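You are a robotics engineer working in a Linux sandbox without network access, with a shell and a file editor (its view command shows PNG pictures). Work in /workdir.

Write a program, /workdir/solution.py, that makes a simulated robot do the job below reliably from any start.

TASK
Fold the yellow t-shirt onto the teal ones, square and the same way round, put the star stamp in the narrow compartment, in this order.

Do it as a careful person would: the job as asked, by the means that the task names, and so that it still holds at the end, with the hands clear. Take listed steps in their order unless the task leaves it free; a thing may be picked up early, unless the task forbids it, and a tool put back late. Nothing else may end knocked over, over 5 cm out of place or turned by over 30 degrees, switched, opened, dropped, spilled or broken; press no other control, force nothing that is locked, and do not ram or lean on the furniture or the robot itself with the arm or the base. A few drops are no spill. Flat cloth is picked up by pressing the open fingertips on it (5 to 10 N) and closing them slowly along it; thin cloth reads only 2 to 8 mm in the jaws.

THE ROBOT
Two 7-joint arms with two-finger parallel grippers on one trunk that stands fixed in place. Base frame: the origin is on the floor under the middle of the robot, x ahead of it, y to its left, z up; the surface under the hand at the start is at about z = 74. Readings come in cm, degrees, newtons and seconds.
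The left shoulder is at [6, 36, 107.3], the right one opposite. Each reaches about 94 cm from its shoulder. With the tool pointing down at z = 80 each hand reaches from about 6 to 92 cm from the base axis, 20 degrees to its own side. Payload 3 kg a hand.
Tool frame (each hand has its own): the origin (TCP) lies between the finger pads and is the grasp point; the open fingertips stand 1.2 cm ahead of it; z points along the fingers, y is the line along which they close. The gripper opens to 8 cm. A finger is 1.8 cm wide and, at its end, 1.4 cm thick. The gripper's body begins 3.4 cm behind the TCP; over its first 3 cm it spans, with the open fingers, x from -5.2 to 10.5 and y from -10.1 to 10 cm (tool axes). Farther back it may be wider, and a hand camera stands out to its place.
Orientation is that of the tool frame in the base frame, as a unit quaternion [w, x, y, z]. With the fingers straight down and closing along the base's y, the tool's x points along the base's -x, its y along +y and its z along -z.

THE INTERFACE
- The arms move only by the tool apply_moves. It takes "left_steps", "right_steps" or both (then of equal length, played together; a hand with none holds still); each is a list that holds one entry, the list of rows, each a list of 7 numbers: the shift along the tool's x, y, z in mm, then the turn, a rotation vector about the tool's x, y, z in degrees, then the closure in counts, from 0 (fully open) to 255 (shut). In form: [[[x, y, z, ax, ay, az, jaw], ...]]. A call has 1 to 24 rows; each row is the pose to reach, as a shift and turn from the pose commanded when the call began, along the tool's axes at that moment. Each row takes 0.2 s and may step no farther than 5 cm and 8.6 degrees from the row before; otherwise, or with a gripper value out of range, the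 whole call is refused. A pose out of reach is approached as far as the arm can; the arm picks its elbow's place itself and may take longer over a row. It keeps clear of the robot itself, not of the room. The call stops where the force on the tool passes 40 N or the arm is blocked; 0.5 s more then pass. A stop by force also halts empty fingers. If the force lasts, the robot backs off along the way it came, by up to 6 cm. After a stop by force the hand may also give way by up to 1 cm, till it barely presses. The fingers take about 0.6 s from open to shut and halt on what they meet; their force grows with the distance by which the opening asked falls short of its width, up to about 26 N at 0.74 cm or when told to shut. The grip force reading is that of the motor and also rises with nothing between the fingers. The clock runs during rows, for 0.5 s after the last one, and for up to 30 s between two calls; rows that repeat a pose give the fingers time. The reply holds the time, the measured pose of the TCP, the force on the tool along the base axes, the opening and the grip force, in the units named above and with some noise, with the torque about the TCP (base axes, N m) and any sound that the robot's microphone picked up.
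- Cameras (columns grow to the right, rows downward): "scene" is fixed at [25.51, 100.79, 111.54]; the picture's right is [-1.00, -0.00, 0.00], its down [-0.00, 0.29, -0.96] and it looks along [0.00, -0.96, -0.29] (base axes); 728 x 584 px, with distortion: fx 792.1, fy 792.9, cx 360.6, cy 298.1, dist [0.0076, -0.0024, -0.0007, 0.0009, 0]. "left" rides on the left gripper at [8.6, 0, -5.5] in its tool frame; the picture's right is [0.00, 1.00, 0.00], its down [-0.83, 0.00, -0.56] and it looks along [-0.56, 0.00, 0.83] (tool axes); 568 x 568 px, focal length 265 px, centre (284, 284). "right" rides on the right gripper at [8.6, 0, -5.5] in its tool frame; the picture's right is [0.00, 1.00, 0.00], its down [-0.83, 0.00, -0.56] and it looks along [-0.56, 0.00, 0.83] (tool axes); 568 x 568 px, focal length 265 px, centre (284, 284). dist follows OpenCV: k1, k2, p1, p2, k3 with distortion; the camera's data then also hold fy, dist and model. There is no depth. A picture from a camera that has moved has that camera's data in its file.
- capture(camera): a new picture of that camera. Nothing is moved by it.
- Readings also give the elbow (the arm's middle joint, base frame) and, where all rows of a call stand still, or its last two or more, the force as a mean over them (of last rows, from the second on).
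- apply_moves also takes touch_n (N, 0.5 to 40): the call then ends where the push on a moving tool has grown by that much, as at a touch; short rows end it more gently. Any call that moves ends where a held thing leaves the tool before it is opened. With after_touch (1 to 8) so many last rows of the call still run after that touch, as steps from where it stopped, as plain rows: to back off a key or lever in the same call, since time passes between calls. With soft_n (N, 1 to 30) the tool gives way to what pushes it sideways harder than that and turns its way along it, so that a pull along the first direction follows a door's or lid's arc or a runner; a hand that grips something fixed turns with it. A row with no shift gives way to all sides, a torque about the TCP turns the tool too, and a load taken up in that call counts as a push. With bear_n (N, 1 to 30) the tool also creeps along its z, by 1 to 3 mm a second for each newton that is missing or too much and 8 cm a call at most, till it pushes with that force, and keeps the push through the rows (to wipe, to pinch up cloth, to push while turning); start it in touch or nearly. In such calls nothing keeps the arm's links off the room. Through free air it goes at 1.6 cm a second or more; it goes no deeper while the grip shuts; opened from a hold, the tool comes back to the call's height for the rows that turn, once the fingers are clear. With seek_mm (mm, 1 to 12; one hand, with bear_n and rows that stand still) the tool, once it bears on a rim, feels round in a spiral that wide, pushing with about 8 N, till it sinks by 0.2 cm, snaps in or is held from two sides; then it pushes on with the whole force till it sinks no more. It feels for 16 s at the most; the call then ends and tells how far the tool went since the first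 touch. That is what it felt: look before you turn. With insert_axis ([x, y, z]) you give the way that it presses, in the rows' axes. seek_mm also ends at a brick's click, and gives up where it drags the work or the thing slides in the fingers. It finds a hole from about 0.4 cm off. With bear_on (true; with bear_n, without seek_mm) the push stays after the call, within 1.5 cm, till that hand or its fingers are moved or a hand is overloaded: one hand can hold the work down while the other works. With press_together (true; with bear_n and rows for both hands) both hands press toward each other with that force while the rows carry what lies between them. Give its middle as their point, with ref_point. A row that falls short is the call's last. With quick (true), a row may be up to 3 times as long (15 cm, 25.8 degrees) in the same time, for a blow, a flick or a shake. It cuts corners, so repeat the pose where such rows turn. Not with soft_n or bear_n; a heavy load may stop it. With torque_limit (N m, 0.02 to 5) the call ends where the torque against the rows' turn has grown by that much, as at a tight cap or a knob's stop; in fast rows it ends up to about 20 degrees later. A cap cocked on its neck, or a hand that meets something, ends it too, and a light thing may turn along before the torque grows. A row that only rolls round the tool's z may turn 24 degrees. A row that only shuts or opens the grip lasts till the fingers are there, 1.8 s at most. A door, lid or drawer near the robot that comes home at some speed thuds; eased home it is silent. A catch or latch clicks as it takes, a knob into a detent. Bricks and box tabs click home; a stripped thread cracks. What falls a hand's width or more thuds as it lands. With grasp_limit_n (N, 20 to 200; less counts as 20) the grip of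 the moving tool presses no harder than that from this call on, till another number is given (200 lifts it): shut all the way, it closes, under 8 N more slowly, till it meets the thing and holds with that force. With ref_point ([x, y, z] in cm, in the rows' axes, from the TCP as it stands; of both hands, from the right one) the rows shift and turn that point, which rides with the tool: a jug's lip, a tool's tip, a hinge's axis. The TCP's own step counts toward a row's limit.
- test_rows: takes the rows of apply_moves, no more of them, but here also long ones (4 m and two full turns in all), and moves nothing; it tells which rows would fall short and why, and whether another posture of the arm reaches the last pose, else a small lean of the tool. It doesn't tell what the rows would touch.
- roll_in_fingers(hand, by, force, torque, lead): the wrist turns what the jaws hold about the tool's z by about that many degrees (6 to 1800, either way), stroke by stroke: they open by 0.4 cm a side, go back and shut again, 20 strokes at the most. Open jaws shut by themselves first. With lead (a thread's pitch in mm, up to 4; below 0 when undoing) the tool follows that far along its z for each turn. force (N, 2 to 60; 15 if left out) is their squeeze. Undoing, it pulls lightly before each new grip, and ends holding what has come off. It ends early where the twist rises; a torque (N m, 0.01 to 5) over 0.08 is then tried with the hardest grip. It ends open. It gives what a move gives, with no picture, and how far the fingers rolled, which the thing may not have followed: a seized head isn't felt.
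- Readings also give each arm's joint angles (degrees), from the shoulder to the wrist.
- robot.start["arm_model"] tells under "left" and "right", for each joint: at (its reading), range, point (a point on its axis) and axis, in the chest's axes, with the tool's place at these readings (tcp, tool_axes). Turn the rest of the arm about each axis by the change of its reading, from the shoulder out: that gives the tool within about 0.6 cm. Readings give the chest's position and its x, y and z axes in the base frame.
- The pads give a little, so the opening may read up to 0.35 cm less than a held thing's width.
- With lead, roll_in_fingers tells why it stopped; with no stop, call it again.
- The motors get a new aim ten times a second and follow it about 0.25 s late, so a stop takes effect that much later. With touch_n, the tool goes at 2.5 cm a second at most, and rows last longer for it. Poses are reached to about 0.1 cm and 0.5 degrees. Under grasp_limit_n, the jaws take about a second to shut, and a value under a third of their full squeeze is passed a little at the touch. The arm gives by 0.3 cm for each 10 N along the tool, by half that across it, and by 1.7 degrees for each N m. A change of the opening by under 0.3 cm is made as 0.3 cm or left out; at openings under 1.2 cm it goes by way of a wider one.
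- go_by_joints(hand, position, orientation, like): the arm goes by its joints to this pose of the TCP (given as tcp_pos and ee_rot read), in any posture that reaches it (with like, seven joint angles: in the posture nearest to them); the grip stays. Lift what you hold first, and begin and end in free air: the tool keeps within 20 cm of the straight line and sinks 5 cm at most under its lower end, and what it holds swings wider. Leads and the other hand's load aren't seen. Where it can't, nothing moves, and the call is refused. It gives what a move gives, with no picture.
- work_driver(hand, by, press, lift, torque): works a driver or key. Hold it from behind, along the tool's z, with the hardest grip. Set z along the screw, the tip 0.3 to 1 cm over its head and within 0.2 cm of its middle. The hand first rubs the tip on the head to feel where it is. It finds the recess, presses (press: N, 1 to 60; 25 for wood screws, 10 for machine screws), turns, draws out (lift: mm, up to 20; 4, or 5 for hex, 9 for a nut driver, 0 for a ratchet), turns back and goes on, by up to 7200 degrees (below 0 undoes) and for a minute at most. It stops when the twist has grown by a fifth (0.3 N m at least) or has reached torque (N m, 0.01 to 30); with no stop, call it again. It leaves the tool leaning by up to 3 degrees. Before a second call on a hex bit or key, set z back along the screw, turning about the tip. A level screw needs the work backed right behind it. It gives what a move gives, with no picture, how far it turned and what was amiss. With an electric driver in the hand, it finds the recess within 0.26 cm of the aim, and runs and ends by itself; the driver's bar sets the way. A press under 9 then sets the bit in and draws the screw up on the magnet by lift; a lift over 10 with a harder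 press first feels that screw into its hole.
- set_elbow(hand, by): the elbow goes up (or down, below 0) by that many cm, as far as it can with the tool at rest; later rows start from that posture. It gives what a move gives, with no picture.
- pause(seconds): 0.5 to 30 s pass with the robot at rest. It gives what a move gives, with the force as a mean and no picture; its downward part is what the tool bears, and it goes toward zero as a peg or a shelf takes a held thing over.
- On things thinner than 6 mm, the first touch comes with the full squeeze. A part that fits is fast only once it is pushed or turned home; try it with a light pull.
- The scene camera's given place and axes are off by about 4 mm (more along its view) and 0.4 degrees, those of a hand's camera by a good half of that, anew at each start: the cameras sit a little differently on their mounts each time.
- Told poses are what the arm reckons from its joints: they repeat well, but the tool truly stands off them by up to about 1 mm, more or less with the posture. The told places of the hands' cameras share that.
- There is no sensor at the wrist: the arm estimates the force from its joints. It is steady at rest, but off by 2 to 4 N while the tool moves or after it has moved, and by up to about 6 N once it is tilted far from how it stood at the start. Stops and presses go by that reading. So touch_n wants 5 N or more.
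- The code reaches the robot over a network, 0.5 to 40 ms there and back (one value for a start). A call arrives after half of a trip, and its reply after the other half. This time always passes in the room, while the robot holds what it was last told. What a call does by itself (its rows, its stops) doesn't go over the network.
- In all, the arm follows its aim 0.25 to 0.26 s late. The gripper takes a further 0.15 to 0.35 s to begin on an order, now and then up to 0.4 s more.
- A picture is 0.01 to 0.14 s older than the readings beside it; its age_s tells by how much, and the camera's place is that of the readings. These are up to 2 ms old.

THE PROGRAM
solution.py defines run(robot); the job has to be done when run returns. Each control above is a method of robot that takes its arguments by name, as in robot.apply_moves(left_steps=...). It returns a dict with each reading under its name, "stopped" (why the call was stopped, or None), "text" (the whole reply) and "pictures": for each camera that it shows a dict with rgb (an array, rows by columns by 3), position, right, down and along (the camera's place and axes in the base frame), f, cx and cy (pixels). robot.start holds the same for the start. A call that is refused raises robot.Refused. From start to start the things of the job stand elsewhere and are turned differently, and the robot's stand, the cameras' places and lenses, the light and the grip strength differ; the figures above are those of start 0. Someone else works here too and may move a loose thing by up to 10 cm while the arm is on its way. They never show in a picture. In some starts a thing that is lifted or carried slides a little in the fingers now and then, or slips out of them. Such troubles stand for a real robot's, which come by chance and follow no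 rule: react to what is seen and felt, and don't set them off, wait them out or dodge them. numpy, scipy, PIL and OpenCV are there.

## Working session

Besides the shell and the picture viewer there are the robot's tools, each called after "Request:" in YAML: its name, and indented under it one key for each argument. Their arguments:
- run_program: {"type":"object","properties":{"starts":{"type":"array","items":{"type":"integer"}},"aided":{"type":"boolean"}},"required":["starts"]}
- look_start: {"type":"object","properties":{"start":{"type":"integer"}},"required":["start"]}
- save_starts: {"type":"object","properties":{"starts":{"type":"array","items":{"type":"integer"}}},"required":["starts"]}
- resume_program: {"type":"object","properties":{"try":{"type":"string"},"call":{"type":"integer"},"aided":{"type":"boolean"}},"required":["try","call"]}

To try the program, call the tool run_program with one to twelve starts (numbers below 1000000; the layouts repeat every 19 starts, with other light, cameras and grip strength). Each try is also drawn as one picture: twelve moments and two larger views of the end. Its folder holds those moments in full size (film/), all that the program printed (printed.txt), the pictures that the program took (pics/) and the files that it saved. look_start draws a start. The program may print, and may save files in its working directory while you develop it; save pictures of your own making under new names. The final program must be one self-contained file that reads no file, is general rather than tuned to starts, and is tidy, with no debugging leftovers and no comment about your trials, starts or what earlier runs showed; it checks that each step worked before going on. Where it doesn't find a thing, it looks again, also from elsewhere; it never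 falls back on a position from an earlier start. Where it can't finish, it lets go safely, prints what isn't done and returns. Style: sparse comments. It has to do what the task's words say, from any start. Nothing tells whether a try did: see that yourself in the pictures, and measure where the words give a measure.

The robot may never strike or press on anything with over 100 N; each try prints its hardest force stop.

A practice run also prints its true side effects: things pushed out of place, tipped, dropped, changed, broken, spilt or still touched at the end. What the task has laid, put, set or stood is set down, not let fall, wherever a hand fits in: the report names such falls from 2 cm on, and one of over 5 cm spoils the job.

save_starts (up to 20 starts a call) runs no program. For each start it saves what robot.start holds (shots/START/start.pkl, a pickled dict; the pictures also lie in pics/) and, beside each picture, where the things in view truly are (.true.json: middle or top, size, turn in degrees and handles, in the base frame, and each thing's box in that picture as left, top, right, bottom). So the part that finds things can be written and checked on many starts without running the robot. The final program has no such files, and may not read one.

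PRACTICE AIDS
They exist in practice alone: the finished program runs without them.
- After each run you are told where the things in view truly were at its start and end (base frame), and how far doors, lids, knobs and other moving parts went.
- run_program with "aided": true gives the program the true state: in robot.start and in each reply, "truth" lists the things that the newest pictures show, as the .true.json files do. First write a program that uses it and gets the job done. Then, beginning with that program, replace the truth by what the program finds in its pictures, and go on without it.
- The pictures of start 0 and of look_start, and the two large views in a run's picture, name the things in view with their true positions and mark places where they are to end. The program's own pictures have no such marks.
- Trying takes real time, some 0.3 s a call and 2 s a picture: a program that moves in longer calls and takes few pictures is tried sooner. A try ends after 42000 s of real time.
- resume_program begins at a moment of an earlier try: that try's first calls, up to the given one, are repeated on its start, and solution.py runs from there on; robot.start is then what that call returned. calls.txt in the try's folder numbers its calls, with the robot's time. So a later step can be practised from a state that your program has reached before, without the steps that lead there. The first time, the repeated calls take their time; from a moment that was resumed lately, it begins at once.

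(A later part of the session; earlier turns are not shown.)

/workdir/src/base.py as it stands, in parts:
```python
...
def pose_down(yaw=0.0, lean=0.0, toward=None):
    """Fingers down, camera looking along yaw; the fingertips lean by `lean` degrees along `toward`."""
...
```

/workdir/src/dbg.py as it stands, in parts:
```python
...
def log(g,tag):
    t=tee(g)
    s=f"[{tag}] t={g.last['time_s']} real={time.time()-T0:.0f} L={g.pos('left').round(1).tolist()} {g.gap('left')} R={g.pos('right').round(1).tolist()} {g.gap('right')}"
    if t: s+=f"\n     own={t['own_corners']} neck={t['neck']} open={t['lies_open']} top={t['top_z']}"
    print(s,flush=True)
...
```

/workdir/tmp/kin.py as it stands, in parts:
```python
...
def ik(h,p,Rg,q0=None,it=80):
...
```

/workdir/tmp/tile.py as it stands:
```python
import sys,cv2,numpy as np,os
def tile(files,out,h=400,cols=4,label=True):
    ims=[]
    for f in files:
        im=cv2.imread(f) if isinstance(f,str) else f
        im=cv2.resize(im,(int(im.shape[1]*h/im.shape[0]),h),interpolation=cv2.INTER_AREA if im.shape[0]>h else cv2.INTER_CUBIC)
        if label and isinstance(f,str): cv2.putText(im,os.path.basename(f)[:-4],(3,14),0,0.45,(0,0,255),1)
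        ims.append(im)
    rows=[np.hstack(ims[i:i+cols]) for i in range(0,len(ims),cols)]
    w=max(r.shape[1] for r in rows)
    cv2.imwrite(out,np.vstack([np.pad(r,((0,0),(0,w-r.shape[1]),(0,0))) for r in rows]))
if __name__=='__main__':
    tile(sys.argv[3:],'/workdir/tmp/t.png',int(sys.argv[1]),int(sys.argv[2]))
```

Request:
run_program:
  starts: [0,1,2,3,4,5]
  aided: true

```text
start 0: the program ran to its end; ended at 32 s after 25 calls; force stops 1, the hardest at 87 N; side effects: none; picture: runs/004_start0/film.png
truly, at the start (base frame, cm): yellow t-shirt middle [67.3, -50.1, 76.2], its own corners (two of the hem, then the upper outer ends) [[62.6, -53.0, 74.3], [67.7, -49.4, 74.2], [71.4, -55.8, 74.1], [61.4, -39.3, 74.2]], the middle of its top edge [71.4, -46.0, 74.2], 22% lying open; star stamp middle [35.4, 46.5, 77.1], turned -88.0 degrees; narrow compartment top [37.0, 21.1, 74.5], turned -90.0 degrees; folded teal t-shirt middle [52.9, 21.0, 77.6], turned -90.0 degrees; folded teal t-shirt middle [53.6, 21.0, 75.5], turned -91.0 degrees; shirt tray middle [49.9, 21.1, 74.8], turned -90.0 degrees
truly, at the end (base frame, cm): yellow t-shirt middle [44.9, -26.6, 74.6], its own corners (two of the hem, then the upper outer ends) [[50.3, -21.4, 74.1], [32.9, -1.4, 74.2], [65.5, -14.4, 74.7], [34.9, -51.7, 75.6]], the middle of its top edge [58.0, -39.1, 74.2], 73% lying open; star stamp middle [35.4, 46.5, 77.1], turned -88.0 degrees; narrow compartment top [37.0, 21.1, 74.5], turned -90.0 degrees; shirt tray middle [49.9, 21.1, 74.8], turned -90.0 degrees; folded teal t-shirt middle [52.9, 21.0, 77.6], turned -90.0 degrees; folded teal t-shirt middle [53.6, 21.0, 75.5], turned -91.0 degrees
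got
[touch] t=4.8 real=25 L=[45.0, 5.0, 100.0] 8.0 R=[61.8, -40.0, 76.3] 3.31
     own=[[62.6, -53.0, 74.2], [67.7, -49.4, 74.2], [71.4, -55.8, 74.1], [61.5, -39.3, 74.2]] neck=[71.4, -46.0, 74.2] open=0.22 top=80.5
[-0.7, 0.5, 2.4]
[shut] t=5.9 real=41 L=[45.0, 5.0, 100.0] 8.0 R=[61.8, -40.0, 76.2] 0.17
     own=[[62.4, -52.7, 74.1], [67.6, -49.1, 74.2], [71.3, -55.8, 74.1], [61.2, -39.5, 74.6]] neck=[71.3, -45.6, 74.3] open=0.22 top=80.4
[0.9, -1.4, 5.0]
[lifted] t=10.1 real=74 L=[45.0, 0.0, 98.0] 8.0 R=[45.0, -30.3, 147.8] 0.17
     own=[[44.4, -25.6, 110.5], [43.7, -28.3, 95.0], [49.8, -32.0, 97.0], [44.3, -30.3, 145.5]] neck=[45.8, -23.6, 119.8] open=0.13 top=146.7
[shaken] t=11.2 real=80 L=[45.0, 0.0, 98.0] 8.0 R=[45.1, -30.4, 147.8] 0.17
     own=[[44.3, -27.3, 110.4], [45.8, -30.0, 95.0], [52.5, -31.7, 97.4], [44.4, -30.4, 145.6]] neck=[45.0, -24.6, 119.6] open=0.13 top=146.7
[near] t=12.8 real=89 L=[45.7, -19.8, 96.5] 8.0 R=[45.1, -30.3, 147.8] 0.17
     own=[[44.1, -26.9, 110.4], [44.0, -30.1, 94.9], [52.0, -31.5, 97.2], [44.4, -30.3, 145.6]] neck=[45.4, -24.4, 119.7] open=0.13 top=146.7
[got] t=15.8 real=104 L=[44.0, -30.6, 96.4] 0.26 R=[45.1, -30.3, 147.8] 0.17
     own=[[43.9, -27.3, 110.3], [43.3, -31.1, 94.7], [52.1, -31.7, 97.3], [44.4, -30.3, 145.6]] neck=[45.1, -24.6, 119.6] open=0.13 top=146.7
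[level] t=18.5 real=127 L=[60.0, -9.9, 124.9] 0.26 R=[60.0, -46.1, 125.0] 0.17
     own=[[53.1, -17.8, 102.1], [59.2, -9.1, 123.3], [61.9, -12.0, 91.7], [59.5, -45.1, 122.8]] neck=[63.4, -36.4, 97.9] open=0.22 top=127.2
STOP stopped in row 3 (right hand): the arm was blocked; the commanded pose is now the measured one
[taut] t=22.2 real=152 L=[60.0, -2.7, 125.0] 0.26 R=[60.0, -53.3, 125.1] 0.17
     own=[[56.5, -21.8, 107.0], [59.2, -1.8, 123.3], [59.6, -14.1, 93.4], [59.5, -52.1, 123.1]] neck=[62.1, -38.5, 100.6] open=0.19 top=126.8
[0.6, -1.7, -0.1] [-0.2, 4.7, -0.2]
[laid] t=28.1 real=197 L=[35.0, -3.4, 77.5] 0.26 R=[35.1, -52.6, 77.5] 0.17
     own=[[50.3, -21.4, 74.1], [34.3, -2.6, 75.9], [65.5, -14.4, 74.7], [34.5, -51.6, 75.6]] neck=[57.9, -39.2, 74.2] open=0.7 top=79.4
STOP stopped in row 3 (right hand): the force on the tool passed its limit at 87 N (the readings are from after the stop); the commanded pose is now the measured one
[free] t=31.4 real=221 L=[35.1, -2.5, 81.7] 8.0 R=[35.1, -53.5, 81.5] 7.92
     own=[[50.3, -21.4, 74.1], [32.9, -1.4, 74.2], [65.5, -14.4, 74.7], [34.9, -51.7, 75.6]] neck=[58.0, -39.1, 74.2] open=0.73 top=77.0

start 1: the program ran to its end; ended at 27 s after 25 calls; force stops 0; side effects: none; picture: runs/004_start1/film.png
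truly, at the start (base frame, cm): yellow t-shirt middle [71.3, -41.3, 76.2], its own corners (two of the hem, then the upper outer ends) [[67.0, -44.9, 74.3], [71.5, -40.6, 74.2], [76.1, -46.4, 74.1], [63.9, -31.4, 74.2]], the middle of its top edge [74.7, -36.7, 74.2], 22% lying open; star stamp middle [40.8, 49.8, 77.1], turned -118.0 degrees; narrow compartment top [39.7, 26.4, 74.5], turned -106.0 degrees; folded teal t-shirt middle [55.0, 21.9, 77.6], turned -105.0 degrees; folded teal t-shirt middle [55.6, 21.6, 75.5], turned -106.0 degrees; shirt tray middle [52.1, 22.9, 74.8], turned -106.0 degrees
truly, at the end (base frame, cm): yellow t-shirt middle [73.3, -20.3, 75.6], its own corners (two of the hem, then the upper outer ends) [[67.1, -18.0, 77.8], [64.0, -11.2, 75.5], [75.0, -1.1, 74.1], [75.9, -43.3, 75.1]], the middle of its top edge [79.0, -24.5, 74.2], 33% lying open; star stamp middle [40.8, 49.8, 77.1], turned -118.0 degrees; narrow compartment top [39.7, 26.4, 74.5], turned -106.0 degrees
[touch] t=4.8 real=21 L=[45.0, 5.0, 100.0] 8.0 R=[64.5, -32.1, 75.9] 3.28
     own=[[67.0, -44.9, 74.3], [71.5, -40.6, 74.2], [76.1, -46.4, 74.1], [64.0, -31.4, 74.1]] neck=[74.7, -36.7, 74.2] open=0.22 top=80.5
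[0.4, 0.8, 3.5]
[shut] t=5.9 real=33 L=[45.0, 5.0, 100.0] 8.0 R=[64.5, -32.1, 75.8] 0.18
     own=[[67.0, -44.9, 74.2], [71.5, -40.5, 74.2], [76.1, -46.4, 74.1], [64.2, -31.8, 74.1]] neck=[74.8, -36.6, 74.2] open=0.22 top=80.4
[0.4, -0.8, 7.2]
[lifted] t=10.2 real=73 L=[45.0, -0.0, 98.0] 8.0 R=[45.3, -30.4, 147.8] 0.18
     own=[[45.1, -26.0, 110.2], [42.4, -30.4, 95.2], [43.4, -21.4, 100.3], [44.8, -30.7, 145.7]] neck=[38.7, -29.7, 123.6] open=0.14 top=146.8
[shaken] t=11.2 real=82 L=[45.0, -0.0, 98.0] 8.0 R=[45.3, -30.4, 147.8] 0.18
     own=[[46.7, -27.1, 110.1], [45.8, -33.9, 95.1], [44.4, -23.1, 100.0], [44.8, -30.7, 145.7]] neck=[40.2, -31.8, 123.3] open=0.14 top=146.8
[near] t=13.0 real=99 L=[45.7, -23.7, 96.7] 8.0 R=[45.3, -30.3, 147.8] 0.18
     own=[[47.9, -27.2, 110.2], [45.6, -33.1, 95.2], [47.0, -23.0, 100.0], [44.8, -30.6, 145.7]] neck=[39.9, -29.6, 123.3] open=0.14 top=146.8
[got] t=16.2 real=131 L=[45.6, -33.7, 96.8] 0.28 R=[45.3, -30.4, 147.8] 0.18
     own=[[48.6, -29.6, 110.3], [45.6, -33.7, 95.9], [47.2, -30.3, 100.2], [44.8, -30.7, 145.7]] neck=[39.5, -28.4, 123.3] open=0.12 top=146.8
[level] t=19.1 real=165 L=[59.9, -9.9, 125.0] 0.28 R=[60.1, -46.0, 125.0] 0.18
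     own=[[59.6, -19.9, 119.9], [59.9, -9.3, 124.4], [62.9, -13.8, 93.1], [60.0, -45.5, 122.9]] neck=[63.9, -37.5, 101.5] open=0.26 top=127.0
STOP stopped in row 1 (right hand): the arm was blocked (hand on something outside); the commanded pose is now the measured one
[taut] t=21.2 real=186 L=[59.9, -6.8, 125.0] 0.28 R=[60.1, -48.4, 125.1] 0.18
     own=[[60.3, -18.2, 121.4], [59.9, -6.1, 124.4], [61.6, -14.2, 93.4], [60.0, -48.0, 123.0]] neck=[63.1, -38.2, 102.1] open=0.28 top=127.0
[0.6, -1.7, -1.6] [-1.4, 1.1, -1.3]
[laid] t=23.2 real=209 L=[72.7, -7.3, 120.4] 0.28 R=[74.0, -47.9, 120.0] 0.18
     own=[[73.1, -18.5, 116.0], [72.7, -6.7, 119.8], [75.7, -13.9, 88.5], [73.9, -47.4, 117.9]] neck=[76.7, -38.0, 96.8] open=0.26 top=122.4
STOP stopped in row 4 (right hand): the arm was blocked (hand on something outside); the commanded pose is now the measured one
[free] t=26.6 real=222 L=[66.2, -6.9, 115.2] 8.0 R=[67.3, -48.2, 114.8] 8.0
     own=[[67.1, -18.0, 77.8], [64.0, -11.2, 75.5], [75.0, -1.1, 74.1], [75.9, -43.3, 75.1]] neck=[79.0, -24.5, 74.2] open=0.33 top=79.5

start 2: the program ran to its end; ended at 36 s after 26 calls; force stops 2, the hardest at 127 N; side effects: none; picture: runs/004_start2/film.png
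truly, at the start (base frame, cm): yellow t-shirt middle [59.5, -49.4, 76.2], its own corners (two of the hem, then the upper outer ends) [[55.3, -53.0, 74.3], [59.8, -48.8, 74.2], [64.4, -54.5, 74.1], [52.2, -39.6, 74.2]], the middle of its top edge [63.0, -44.8, 74.2], 22% lying open; star stamp middle [33.5, 40.4, 77.1], turned -100.0 degrees; narrow compartment top [35.5, 18.1, 74.5], turned -109.0 degrees; folded teal t-shirt middle [50.5, 12.6, 77.6], turned -109.0 degrees; folded teal t-shirt middle [51.0, 12.5, 75.5], turned -110.0 degrees; shirt tray middle [47.6, 13.8, 74.8], turned -109.0 degrees
truly, at the end (base frame, cm): yellow t-shirt middle [58.9, -48.5, 76.0], its own corners (two of the hem, then the upper outer ends) [[54.9, -52.6, 74.2], [59.6, -48.4, 74.2], [64.3, -54.5, 74.1], [51.2, -38.6, 74.4]], the middle of its top edge [62.7, -44.3, 74.3], 23% lying open; star stamp middle [33.5, 40.4, 77.1], turned -100.0 degrees; narrow compartment top [35.5, 18.1, 74.5], turned -109.0 degrees; folded teal t-shirt middle [50.5, 12.6, 77.6], turned -109.0 degrees; folded teal t-shirt middle [51.0, 12.5, 75.5], turned -110.0 degrees; shirt tray middle [47.6, 13.8, 74.8], turned -109.0 degrees
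 [64.4, -54.5, 74.1], [52.2, -39.7, 74.1]] neck=[63.0, -44.8, 74.2] open=0.22 top=80.5
[2.1, -1.0, 3.2]
[shut] t=5.7 real=40 L=[44.9, 5.0, 100.1] 8.0 R=[52.8, -40.3, 76.3] 0.0
     own=[[54.9, -52.6, 74.1], [59.6, -48.4, 74.2], [64.3, -54.5, 74.1], [51.2, -39.0, 74.7]] neck=[62.7, -44.3, 74.3] open=0.23 top=80.3
[1.7, -1.5, 5.8]
[lifted] t=10.0 real=54 L=[45.1, -0.0, 98.0] 8.0 R=[44.9, -30.1, 147.7] 0.0
     own=[[54.9, -52.6, 74.2], [59.6, -48.4, 74.2], [64.3, -54.5, 74.1], [51.2, -38.6, 74.4]] neck=[62.7, -44.3, 74.3] open=0.23 top=80.2
[shaken] t=16.2 real=59 L=[45.1, -0.0, 98.0] 8.0 R=[45.0, -30.0, 148.0] 0.0
     own=[[54.9, -52.6, 74.2], [59.6, -48.4, 74.2], [64.3, -54.5, 74.1], [51.2, -38.6, 74.4]] neck=[62.7, -44.3, 74.3] open=0.23 top=80.2
STOP stopped in row 10 (left hand): the force on the tool passed its limit at 127 N (the readings are from after the stop); the commanded pose is now the measured one
[near] t=18.7 real=62 L=[58.2, -30.5, 82.6] 8.0 R=[45.0, -30.0, 148.0] 0.0
     own=[[54.9, -52.6, 74.2], [59.6, -48.4, 74.2], [64.3, -54.5, 74.1], [51.2, -38.6, 74.4]] neck=[62.7, -44.3, 74.3] open=0.23 top=80.2
STOP stopped in row 2 (left hand): the force on the tool passed its limit at 55 N (the readings are from after the stop); the commanded pose is now the measured one
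[got] t=21.2 real=64 L=[58.8, -32.3, 82.6] 0.0 R=[45.0, -30.0, 148.0] 0.0
     own=[[54.9, -52.6, 74.2], [59.6, -48.4, 74.2], [64.3, -54.5, 74.1], [51.2, -38.6, 74.4]] neck=[62.7, -44.3, 74.3] open=0.23 top=80.2
[level] t=24.7 real=67 L=[59.9, -9.9, 124.9] 0.0 R=[60.0, -46.1, 125.0] 0.0
     own=[[54.9, -52.6, 74.2], [59.6, -48.4, 74.2], [64.3, -54.5, 74.1], [51.2, -38.6, 74.4]] neck=[62.7, -44.3, 74.3] open=0.23 top=80.2
[taut] t=30.0 real=70 L=[60.1, 2.0, 125.0] 0.0 R=[60.0, -58.0, 125.1] 0.0
     own=[[54.9, -52.6, 74.2], [59.6, -48.4, 74.2], [64.3, -54.5, 74.1], [51.2, -38.6, 74.4]] neck=[62.7, -44.3, 74.3] open=0.23 top=80.2
[-0.8, 0.7, 0.2] [0.9, 0.1, -1.0]
[laid] t=32.0 real=74 L=[73.9, 1.3, 120.1] 0.0 R=[71.5, -57.4, 120.9] 0.0
     own=[[54.9, -52.6, 74.2], [59.6, -48.4, 74.2], [64.3, -54.5, 74.1], [51.2, -38.6, 74.4]] neck=[62.7, -44.3, 74.3] open=0.23 top=80.2
STOP stopped in row 5 (right hand): the arm was blocked; the commanded pose is now the measured one
[free] t=35.5 real=76 L=[61.3, 2.2, 110.3] 8.0 R=[59.9, -58.2, 111.1] 8.0
     own=[[54.9, -52.6, 74.2], [59.6, -48.4, 74.2], [64.3, -54.5, 74.1], [51.2, -38.6, 74.4]] neck=[62.7, -44.3, 74.3] open=0.23 top=80.2

start 3: the program ran to its end; ended at 40 s after 26 calls; force stops 0; side effects: none; picture: runs/004_start3/film.png
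truly, at the start (base frame, cm): yellow t-shirt middle [63.2, -49.6, 76.2], its own corners (two of the hem, then the upper outer ends) [[58.2, -52.0, 74.3], [63.6, -49.0, 74.2], [66.6, -55.7, 74.1], [58.6, -38.2, 74.2]], the middle of its top edge [67.7, -46.0, 74.2], 22% lying open; star stamp middle [32.0, 45.9, 77.1], turned -84.0 degrees; narrow compartment top [31.7, 24.3, 74.5], turned -91.0 degrees; folded teal t-shirt middle [47.6, 23.9, 77.6], turned -90.0 degrees; folded teal t-shirt middle [48.3, 23.9, 75.5], turned -91.0 degrees; shirt tray middle [44.5, 24.1, 74.8], turned -91.0 degrees
truly, at the end (base frame, cm): yellow t-shirt middle [72.5, -26.6, 75.3], its own corners (two of the hem, then the upper outer ends) [[74.5, -46.3, 74.2], [82.0, -24.4, 74.2], [79.1, -8.2, 75.5], [63.9, -43.4, 74.9]], the middle of its top edge [60.3, -21.4, 74.2], 42% lying open; star stamp middle [32.0, 45.9, 77.1], turned -84.0 degrees; narrow compartment top [31.7, 24.3, 74.5], turned -91.0 degrees; folded teal t-shirt middle [47.6, 23.9, 77.6], turned -90.0 degrees; folded teal t-shirt middle [48.3, 23.9, 75.5], turned -91.0 degrees; shirt tray middle [44.5, 24.1, 74.8], turned -91.0 degrees
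ked; the commanded pose now lies on the row's line, as far along as the tool got
[touch] t=4.7 real=22 L=[45.0, 5.0, 100.0] 8.0 R=[58.9, -39.0, 75.9] 3.28
     own=[[58.2, -52.0, 74.3], [63.6, -49.0, 74.2], [66.6, -55.7, 74.1], [58.7, -38.0, 74.1]] neck=[67.7, -46.0, 74.2] open=0.22 top=80.5
[2.1, 0.8, 3.2]
[shut] t=5.9 real=36 L=[45.0, 5.0, 100.0] 8.0 R=[59.0, -39.0, 75.8] 0.26
     own=[[58.2, -51.9, 74.2], [63.6, -48.8, 74.2], [66.6, -55.7, 74.1], [58.8, -38.6, 74.2]] neck=[67.8, -45.9, 74.2] open=0.22 top=80.4
[1.5, 0.7, 8.2]
[lifted] t=10.2 real=76 L=[45.1, -0.0, 98.0] 8.0 R=[45.2, -30.1, 147.7] 0.21
     own=[[45.6, -31.8, 129.1], [44.3, -30.7, 116.4], [52.9, -24.3, 110.4], [45.0, -30.2, 145.5]] neck=[37.9, -26.3, 124.7] open=0.13 top=147.5
[shaken] t=16.4 real=119 L=[45.0, -0.0, 98.0] 8.0 R=[45.0, -30.0, 148.0] 0.21
     own=[[46.1, -31.4, 129.3], [45.6, -30.6, 116.3], [54.1, -24.6, 110.8], [44.8, -30.1, 145.8]] neck=[38.6, -26.0, 124.6] open=0.14 top=147.8
[near] t=18.0 real=127 L=[54.1, -14.5, 112.4] 8.0 R=[45.0, -30.0, 148.0] 0.21
     own=[[46.0, -31.4, 129.3], [45.6, -30.6, 116.3], [54.1, -24.6, 110.8], [44.8, -30.1, 145.8]] neck=[38.6, -26.0, 124.6] open=0.14 top=147.8
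[got] t=24.9 real=160 L=[54.1, -25.1, 112.3] 0.29 R=[45.0, -30.0, 148.0] 0.21
     own=[[46.2, -31.3, 129.3], [45.9, -30.3, 116.3], [54.2, -24.5, 110.6], [44.8, -30.1, 145.8]] neck=[39.0, -25.8, 124.5] open=0.13 top=147.8
[level] t=27.9 real=185 L=[59.9, -10.0, 125.1] 0.3 R=[60.0, -45.8, 125.0] 0.21
     own=[[59.4, -42.0, 106.8], [63.2, -27.8, 97.3], [60.0, -8.4, 124.3], [59.9, -44.7, 122.9]] neck=[54.7, -24.5, 112.4] open=0.21 top=127.6
STOP stopped in row 2 (right hand): the force on the tool changed by as much as was asked; the commanded pose now lies on the row's line, as far along as the tool got
[taut] t=30.7 real=207 L=[59.9, -5.6, 125.0] 0.3 R=[60.0, -50.2, 124.9] 0.21
     own=[[58.2, -47.7, 106.7], [63.5, -26.9, 101.5], [59.9, -4.0, 124.3], [59.9, -49.2, 122.9]] neck=[53.4, -26.4, 117.0] open=0.22 top=126.9
[-0.9, -2.0, -1.5] [0.5, 3.5, -1.0]
[laid] t=32.4 real=224 L=[73.3, -6.2, 120.2] 0.3 R=[74.0, -49.7, 120.2] 0.21
     own=[[72.4, -48.3, 101.8], [75.8, -26.9, 95.8], [73.4, -4.5, 119.5], [73.9, -48.7, 118.1]] neck=[67.1, -26.5, 111.2] open=0.22 top=121.8
[free] t=40.4 real=237 L=[45.0, 10.0, 110.1] 8.0 R=[47.9, -28.0, 117.9] 7.98
     own=[[74.5, -46.3, 74.2], [82.0, -24.4, 74.2], [79.1, -8.2, 75.5], [63.9, -43.4, 74.9]] neck=[60.3, -21.4, 74.2] open=0.42 top=79.2

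start 4: the program ran to its end; ended at 44 s after 26 calls; force stops 0; side effects: none; picture: runs/004_start4/film.png
truly, at the start (base frame, cm): yellow t-shirt middle [74.8, -48.6, 76.2], its own corners (two of the hem, then the upper outer ends) [[70.8, -52.4, 74.3], [75.0, -47.9, 74.2], [79.9, -53.4, 74.1], [67.0, -39.1, 74.1]], the middle of its top edge [78.0, -43.8, 74.2], 22% lying open; star stamp middle [42.0, 45.1, 77.1], turned -115.0 degrees; narrow compartment top [44.1, 15.2, 74.5], turned -72.0 degrees; folded teal t-shirt middle [59.3, 19.9, 77.6], turned -72.0 degrees; folded teal t-shirt middle [60.0, 20.4, 75.5], turned -73.0 degrees; shirt tray middle [56.4, 19.1, 74.8], turned -72.0 degrees
truly, at the end (base frame, cm): yellow t-shirt middle [37.2, -22.9, 74.9], its own corners (two of the hem, then the upper outer ends) [[50.8, -20.5, 74.2], [34.5, -2.2, 68.8], [32.4, -3.7, 71.6], [33.9, -50.5, 74.0]], the middle of its top edge [38.2, -25.7, 74.2], 33% lying open; star stamp middle [42.0, 45.1, 77.1], turned -115.0 degrees; shirt tray middle [56.4, 19.1, 74.8], turned -72.0 degrees; folded teal t-shirt middle [59.3, 19.9, 77.6], turned -72.0 degrees; folded teal t-shirt middle [60.0, 20.4, 75.5], turned -73.0 degrees
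e, as far along as the tool got
[touch] t=4.9 real=27 L=[45.0, 5.0, 100.0] 7.99 R=[67.6, -39.7, 76.4] 3.28
     own=[[70.7, -52.4, 74.2], [75.0, -47.9, 74.2], [79.9, -53.4, 74.1], [67.1, -39.1, 74.2]] neck=[78.1, -43.8, 74.2] open=0.22 top=80.5
[1.4, 0.0, 2.1]
[shut] t=6.0 real=41 L=[45.0, 5.0, 100.0] 7.99 R=[67.6, -39.7, 76.2] 0.18
     own=[[70.4, -52.0, 74.2], [74.9, -47.6, 74.2], [79.8, -53.4, 74.1], [66.8, -39.2, 74.8]] neck=[77.8, -43.4, 74.3] open=0.22 top=80.3
[1.6, -1.4, 5.0]
[lifted] t=10.4 real=78 L=[45.0, 0.0, 98.0] 7.99 R=[45.7, -30.2, 148.0] 0.18
     own=[[41.9, -24.7, 111.1], [42.3, -27.5, 95.4], [47.4, -29.5, 97.2], [44.9, -30.2, 146.0]] neck=[44.3, -22.8, 120.4] open=0.13 top=147.0
[shaken] t=21.7 real=140 L=[45.0, -0.0, 98.0] 7.99 R=[45.0, -30.0, 148.0] 0.14
     own=[[45.0, -25.4, 110.8], [46.1, -30.0, 95.0], [48.8, -30.6, 97.4], [44.2, -29.9, 146.0]] neck=[48.8, -24.7, 120.1] open=0.13 top=147.0
[near] t=23.3 real=148 L=[46.6, -20.2, 96.7] 7.99 R=[45.0, -30.0, 148.0] 0.14
     own=[[44.4, -25.8, 110.7], [46.4, -30.3, 95.1], [49.0, -30.9, 97.4], [44.2, -29.9, 146.0]] neck=[48.2, -24.5, 120.1] open=0.13 top=147.0
[got] t=27.5 real=170 L=[46.4, -30.8, 96.6] 0.36 R=[45.0, -30.0, 148.0] 0.14
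     own=[[44.5, -25.6, 110.7], [46.2, -30.7, 94.5], [46.5, -30.4, 97.1], [44.2, -29.9, 146.0]] neck=[48.4, -24.6, 120.1] open=0.12 top=147.0
[level] t=30.4 real=198 L=[60.0, -10.0, 124.9] 0.36 R=[60.0, -46.1, 125.0] 0.14
     own=[[54.4, -18.2, 117.2], [59.7, -8.4, 123.5], [60.1, -10.0, 125.6], [59.3, -45.4, 123.3]] neck=[57.3, -25.3, 113.5] open=0.28 top=127.4
STOP stopped in row 3 (right hand): the arm was blocked (hand on something outside); the commanded pose is now the measured one
[taut] t=34.3 real=232 L=[60.0, -2.4, 125.0] 0.36 R=[60.1, -53.1, 125.2] 0.14
     own=[[57.9, -21.4, 106.6], [59.7, -0.8, 123.5], [60.1, -2.4, 125.6], [59.3, -52.7, 123.4]] neck=[54.6, -26.4, 119.0] open=0.24 top=127.2
[-3.0, -0.5, -0.8] [0.1, 1.7, -1.8]
[laid] t=40.1 real=285 L=[35.0, -2.9, 77.6] 0.36 R=[35.0, -52.4, 77.4] 0.14
     own=[[50.9, -21.5, 74.2], [34.7, -1.4, 76.1], [35.1, -3.0, 78.2], [34.4, -52.1, 75.3]] neck=[38.4, -26.4, 74.2] open=0.31 top=80.0
STOP stopped in row 3 (right hand): the arm was blocked; the commanded pose is now the measured one
[free] t=43.5 real=306 L=[34.8, -2.0, 81.8] 7.99 R=[34.8, -53.3, 81.3] 7.99
     own=[[50.8, -20.5, 74.2], [34.4, -2.2, 68.8], [32.4, -3.7, 71.6], [33.9, -50.5, 74.1]] neck=[38.2, -25.7, 74.2] open=0.33 top=77.8

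start 5: the program ran to its end; ended at 40 s after 26 calls; force stops 0; side effects: none; picture: runs/004_start5/film.png
truly, at the start (base frame, cm): yellow t-shirt middle [59.7, -41.5, 76.2], its own corners (two of the hem, then the upper outer ends) [[54.3, -42.7, 74.3], [60.2, -41.0, 74.2], [61.6, -48.3, 74.1], [57.8, -29.4, 74.2]], the middle of its top edge [64.9, -39.0, 74.2], 22% lying open; star stamp middle [34.2, 44.0, 77.1], turned -90.0 degrees; narrow compartment top [34.5, 18.4, 74.5], turned -72.0 degrees; folded teal t-shirt middle [49.7, 23.2, 77.6], turned -71.0 degrees; folded teal t-shirt middle [50.4, 23.7, 75.5], turned -72.0 degrees; shirt tray middle [46.7, 22.4, 74.8], turned -72.0 degrees
truly, at the end (base frame, cm): yellow t-shirt middle [73.7, -45.8, 75.7], its own corners (two of the hem, then the upper outer ends) [[71.7, -58.5, 74.2], [77.6, -53.9, 74.1], [74.0, -23.2, 74.1], [64.6, -61.1, 74.1]], the middle of its top edge [71.5, -46.5, 74.1], 32% lying open; star stamp middle [34.2, 44.0, 77.1], turned -90.0 degrees; narrow compartment top [34.5, 18.4, 74.5], turned -72.0 degrees; folded teal t-shirt middle [49.7, 23.2, 77.6], turned -71.0 degrees; folded teal t-shirt middle [50.4, 23.7, 75.5], turned -72.0 degrees; shirt tray middle [46.7, 22.4, 74.8], turned -72.0 degrees
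as asked; the commanded pose now lies on the row's line, as far along as the tool got
[touch] t=5.0 real=23 L=[45.0, 5.0, 100.0] 8.0 R=[57.9, -30.2, 75.9] 3.28
     own=[[54.2, -42.7, 74.3], [60.2, -41.0, 74.2], [61.6, -48.3, 74.1], [57.8, -29.3, 74.1]] neck=[64.9, -39.0, 74.2] open=0.22 top=80.5
[0.6, -0.3, 1.4]
[shut] t=6.1 real=36 L=[45.0, 4.9, 100.0] 8.0 R=[58.0, -30.2, 75.8] 0.23
     own=[[54.2, -42.6, 74.1], [60.2, -40.8, 74.2], [61.6, -48.2, 74.1], [58.3, -29.5, 74.4]] neck=[65.1, -38.9, 74.2] open=0.22 top=80.4
[0.3, -1.0, 5.4]
[lifted] t=10.4 real=75 L=[45.0, 0.0, 98.0] 8.0 R=[45.0, -30.4, 147.7] 0.2
     own=[[42.6, -30.5, 129.8], [45.3, -32.7, 116.8], [50.3, -23.3, 110.8], [44.3, -36.1, 129.3]] neck=[44.8, -24.4, 121.8] open=0.13 top=147.5
[shaken] t=18.4 real=134 L=[45.0, 0.0, 98.0] 8.0 R=[45.0, -30.0, 148.1] 0.2
     own=[[43.0, -30.2, 130.0], [45.6, -32.1, 116.9], [51.8, -22.3, 111.3], [43.7, -35.0, 129.3]] neck=[45.1, -24.6, 122.1] open=0.14 top=147.8
[near] t=20.0 real=143 L=[51.6, -12.5, 112.8] 8.0 R=[45.0, -30.0, 148.1] 0.2
     own=[[43.6, -31.0, 129.9], [47.6, -32.7, 116.9], [51.3, -22.5, 111.2], [44.4, -35.5, 129.4]] neck=[45.1, -25.1, 121.9] open=0.14 top=147.8
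[got] t=26.8 real=188 L=[51.2, -23.0, 112.6] 0.39 R=[45.0, -30.0, 148.0] 0.2
     own=[[43.4, -30.9, 130.0], [47.0, -32.7, 116.9], [51.1, -22.5, 110.7], [44.1, -35.4, 129.4]] neck=[45.6, -25.4, 121.9] open=0.13 top=147.8
[level] t=29.0 real=208 L=[59.9, -10.0, 125.1] 0.39 R=[60.0, -45.9, 125.1] 0.2
     own=[[61.7, -40.0, 107.9], [64.0, -28.1, 98.8], [59.8, -8.2, 124.2], [61.4, -49.3, 106.8]] neck=[59.8, -24.5, 108.4] open=0.17 top=127.1
STOP stopped in row 2 (right hand): the force on the tool changed by as much as was asked; the commanded pose now lies on the row's line, as far along as the tool got
[taut] t=31.3 real=227 L=[60.0, -6.7, 125.0] 0.39 R=[60.0, -49.1, 124.9] 0.2
     own=[[60.3, -42.8, 107.8], [61.0, -27.5, 101.5], [59.8, -4.9, 124.2], [57.6, -48.6, 106.2]] neck=[57.9, -25.0, 111.1] open=0.13 top=126.7
[0.9, -1.6, 0.2] [-0.3, 2.1, -1.3]
[laid] t=32.9 real=242 L=[72.8, -7.2, 120.3] 0.39 R=[74.1, -48.5, 120.0] 0.2
     own=[[74.2, -43.3, 102.6], [74.0, -27.6, 96.0], [72.6, -5.5, 119.5], [73.0, -49.5, 101.2]] neck=[71.3, -24.8, 105.5] open=0.13 top=121.8
[free] t=40.3 real=257 L=[45.0, 10.1, 110.0] 8.0 R=[47.9, -28.0, 118.1] 8.0
     own=[[71.7, -58.5, 74.2], [77.6, -53.9, 74.1], [74.0, -23.2, 74.1], [64.6, -61.1, 74.1]] neck=[71.5, -46.5, 74.1] open=0.32 top=80.7
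```

```bash
cd /workdir/runs; ls 004_start0/pics 004_start0/film | tr '\n' ' '; python3 /workdir/tmp/tile.py 330 4 $(ls 004_start0/pics/*left.png | sed -n 3,6p) $(ls 004_start3/pics/*left.png | sed -n 3p) $(ls 004_start4/pics/*left.png | sed -n 3p) $(ls 004_start0/pics/*left.png | tail -1)  $(ls 004_start0/pics/*right.png | tail -1) $(ls 004_start0/pics/*scene.png | tail -1) $(ls 004_start4/pics/*scene.png | tail -1) $(ls 004_start0/film/*.png | tail -1)
```

```text
004_start0/film: 00_0s.png 01_6s.png 02_6s.png 03_11s.png 04_11s.png 05_19s.png 06_19s.png 07_22s.png 08_22s.png 09_28s.png 10_28s.png 11_32s.png  004_start0/pics: 000_left.json 000_left.png 000_right.json 000_right.png 000_scene.json 000_scene.png 002_right.json 002_right.png 006_right.json 006_right.png 008_left.json 008_left.png 011_left.json 011_left.png 013_left.json 013_left.png 015_left.json 015_left.png 017_left.json 017_left.png 021_scene.json 021_scene.png 022_left.json 022_left.png 023_right.json 023_right.png 028_right.json 028_right.png 029_left.json 029_left.png 
```

View /workdir/tmp/t.png

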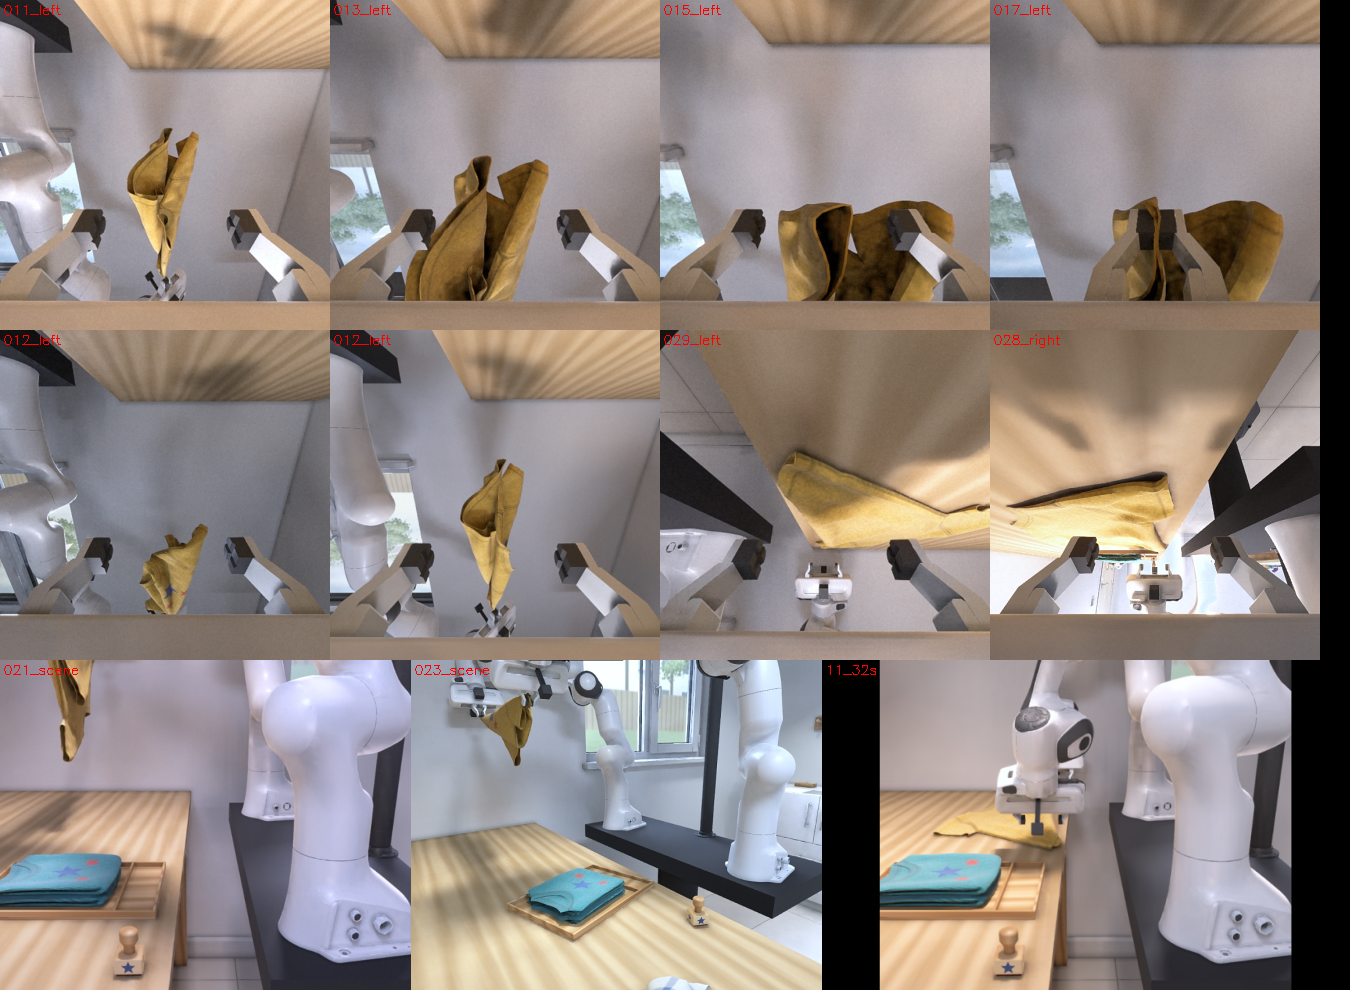

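```bash
cd /workdir
cat > src/see.py <<'E'


def project(pic, pts):
    d = np.asarray(pts, float) - pic["position"]
    z = np.maximum(d @ pic["along"], 1e-3)
    return np.stack([pic["cx"] + pic["f"] * (d @ pic["right"]) / z, pic["cy"] + pic.get("fy", pic["f"]) * (d @ pic["down"]) / z], -1)


def ray(pic, uv):
    uv = np.asarray(uv, float)
    a = (uv[..., :1] - pic["cx"]) / pic["f"]
    b = (uv[..., 1:] - pic["cy"]) / pic.get("fy", pic["f"])
    return np.asarray(pic["along"]) + a * np.asarray(pic["right"]) + b * np.asarray(pic["down"])


def on_plane(pic, uv, z):
    d = ray(pic, uv)
    return pic["position"] + d * (z - pic["position"][2]) / d[..., 2:]


def chroma(rgb, blur=1.0):
    im = np.log(cv2.GaussianBlur(rgb.astype(np.float32), (0, 0), blur) + 6)
    return im[..., 0] - im[..., 1], im[..., 1] - im[..., 2]
E
cat > tmp/ld.py <<'E'
import sys,json,pickle,glob,os
sys.path.insert(0,'/workdir/tmp')
from tile import tile
exec(''.join(open(f'/workdir/src/{n}.py').read() for n in os.environ.get('MODS','base see').split()))
def load(png):
    p=json.load(open(png[:-4]+'.json'))
    p={k:np.array(v) if isinstance(v,list) else v for k,v in p.items()}
    p['rgb']=cv2.imread(png)[:,:,::-1].copy()
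    return p
def start(s): return pickle.load(open(f'/workdir/shots/{s}/start.pkl','rb'))
def truth(s,name):
    for f in glob.glob(f'/workdir/shots/{s}/pics/*.true.json'):
        for t in json.load(open(f))['things']:
            if name in t['name']: return t
E
cat > tmp/c1.py <<'E'
from ld import *
ims=[];hs=[]
for s in range(19):
    p=start(s)['pictures']['right']
    v,u=chroma(p['rgb'])
    H=np.histogram2d(u[:480].ravel(),v[:480].ravel(),bins=[np.linspace(-0.2,1.8,200),np.linspace(-0.3,0.7,100)])[0]
    H=np.clip(np.log1p(H)*45,0,255).astype(np.uint8)[::-1]
    H=cv2.cvtColor(H,cv2.COLOR_GRAY2BGR); H[[179,79],:]=(0,0,255); H[:,30]=(0,0,255); cv2.putText(H,str(s),(2,12),0,0.4,(0,255,0))
    hs.append(H)
    X,Y=np.meshgrid(np.arange(125,10,-0.5),np.arange(10,-90,-0.5),indexing='ij')
    uv=project(p,np.stack([X,Y,X*0+74],-1)).astype(np.float32)
    o=cv2.remap(p['rgb'][:,:,::-1],uv[...,0],uv[...,1],cv2.INTER_LINEAR)
    for y in (-60,-70,-80): o[:,int((10-y)*2)]=(0,0,255)
    for x in (20,30,40,100,110): o[int((125-x)*2)]=(255,0,0)
    cv2.putText(o,str(s),(2,12),0,0.4,(0,255,0))
    ims.append(o)
tile(hs,'/workdir/tmp/h.png',200,13); tile(ims,'/workdir/tmp/o.png',230,7)
a,b=cv2.imread('/workdir/tmp/h.png'),cv2.imread('/workdir/tmp/o.png')
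cv2.imwrite('/workdir/tmp/t.png',np.vstack([np.pad(a,((0,0),(0,b.shape[1]-a.shape[1]),(0,0))),b]))
E
cd tmp; python3 c1.py
```

```text
(no output)
```

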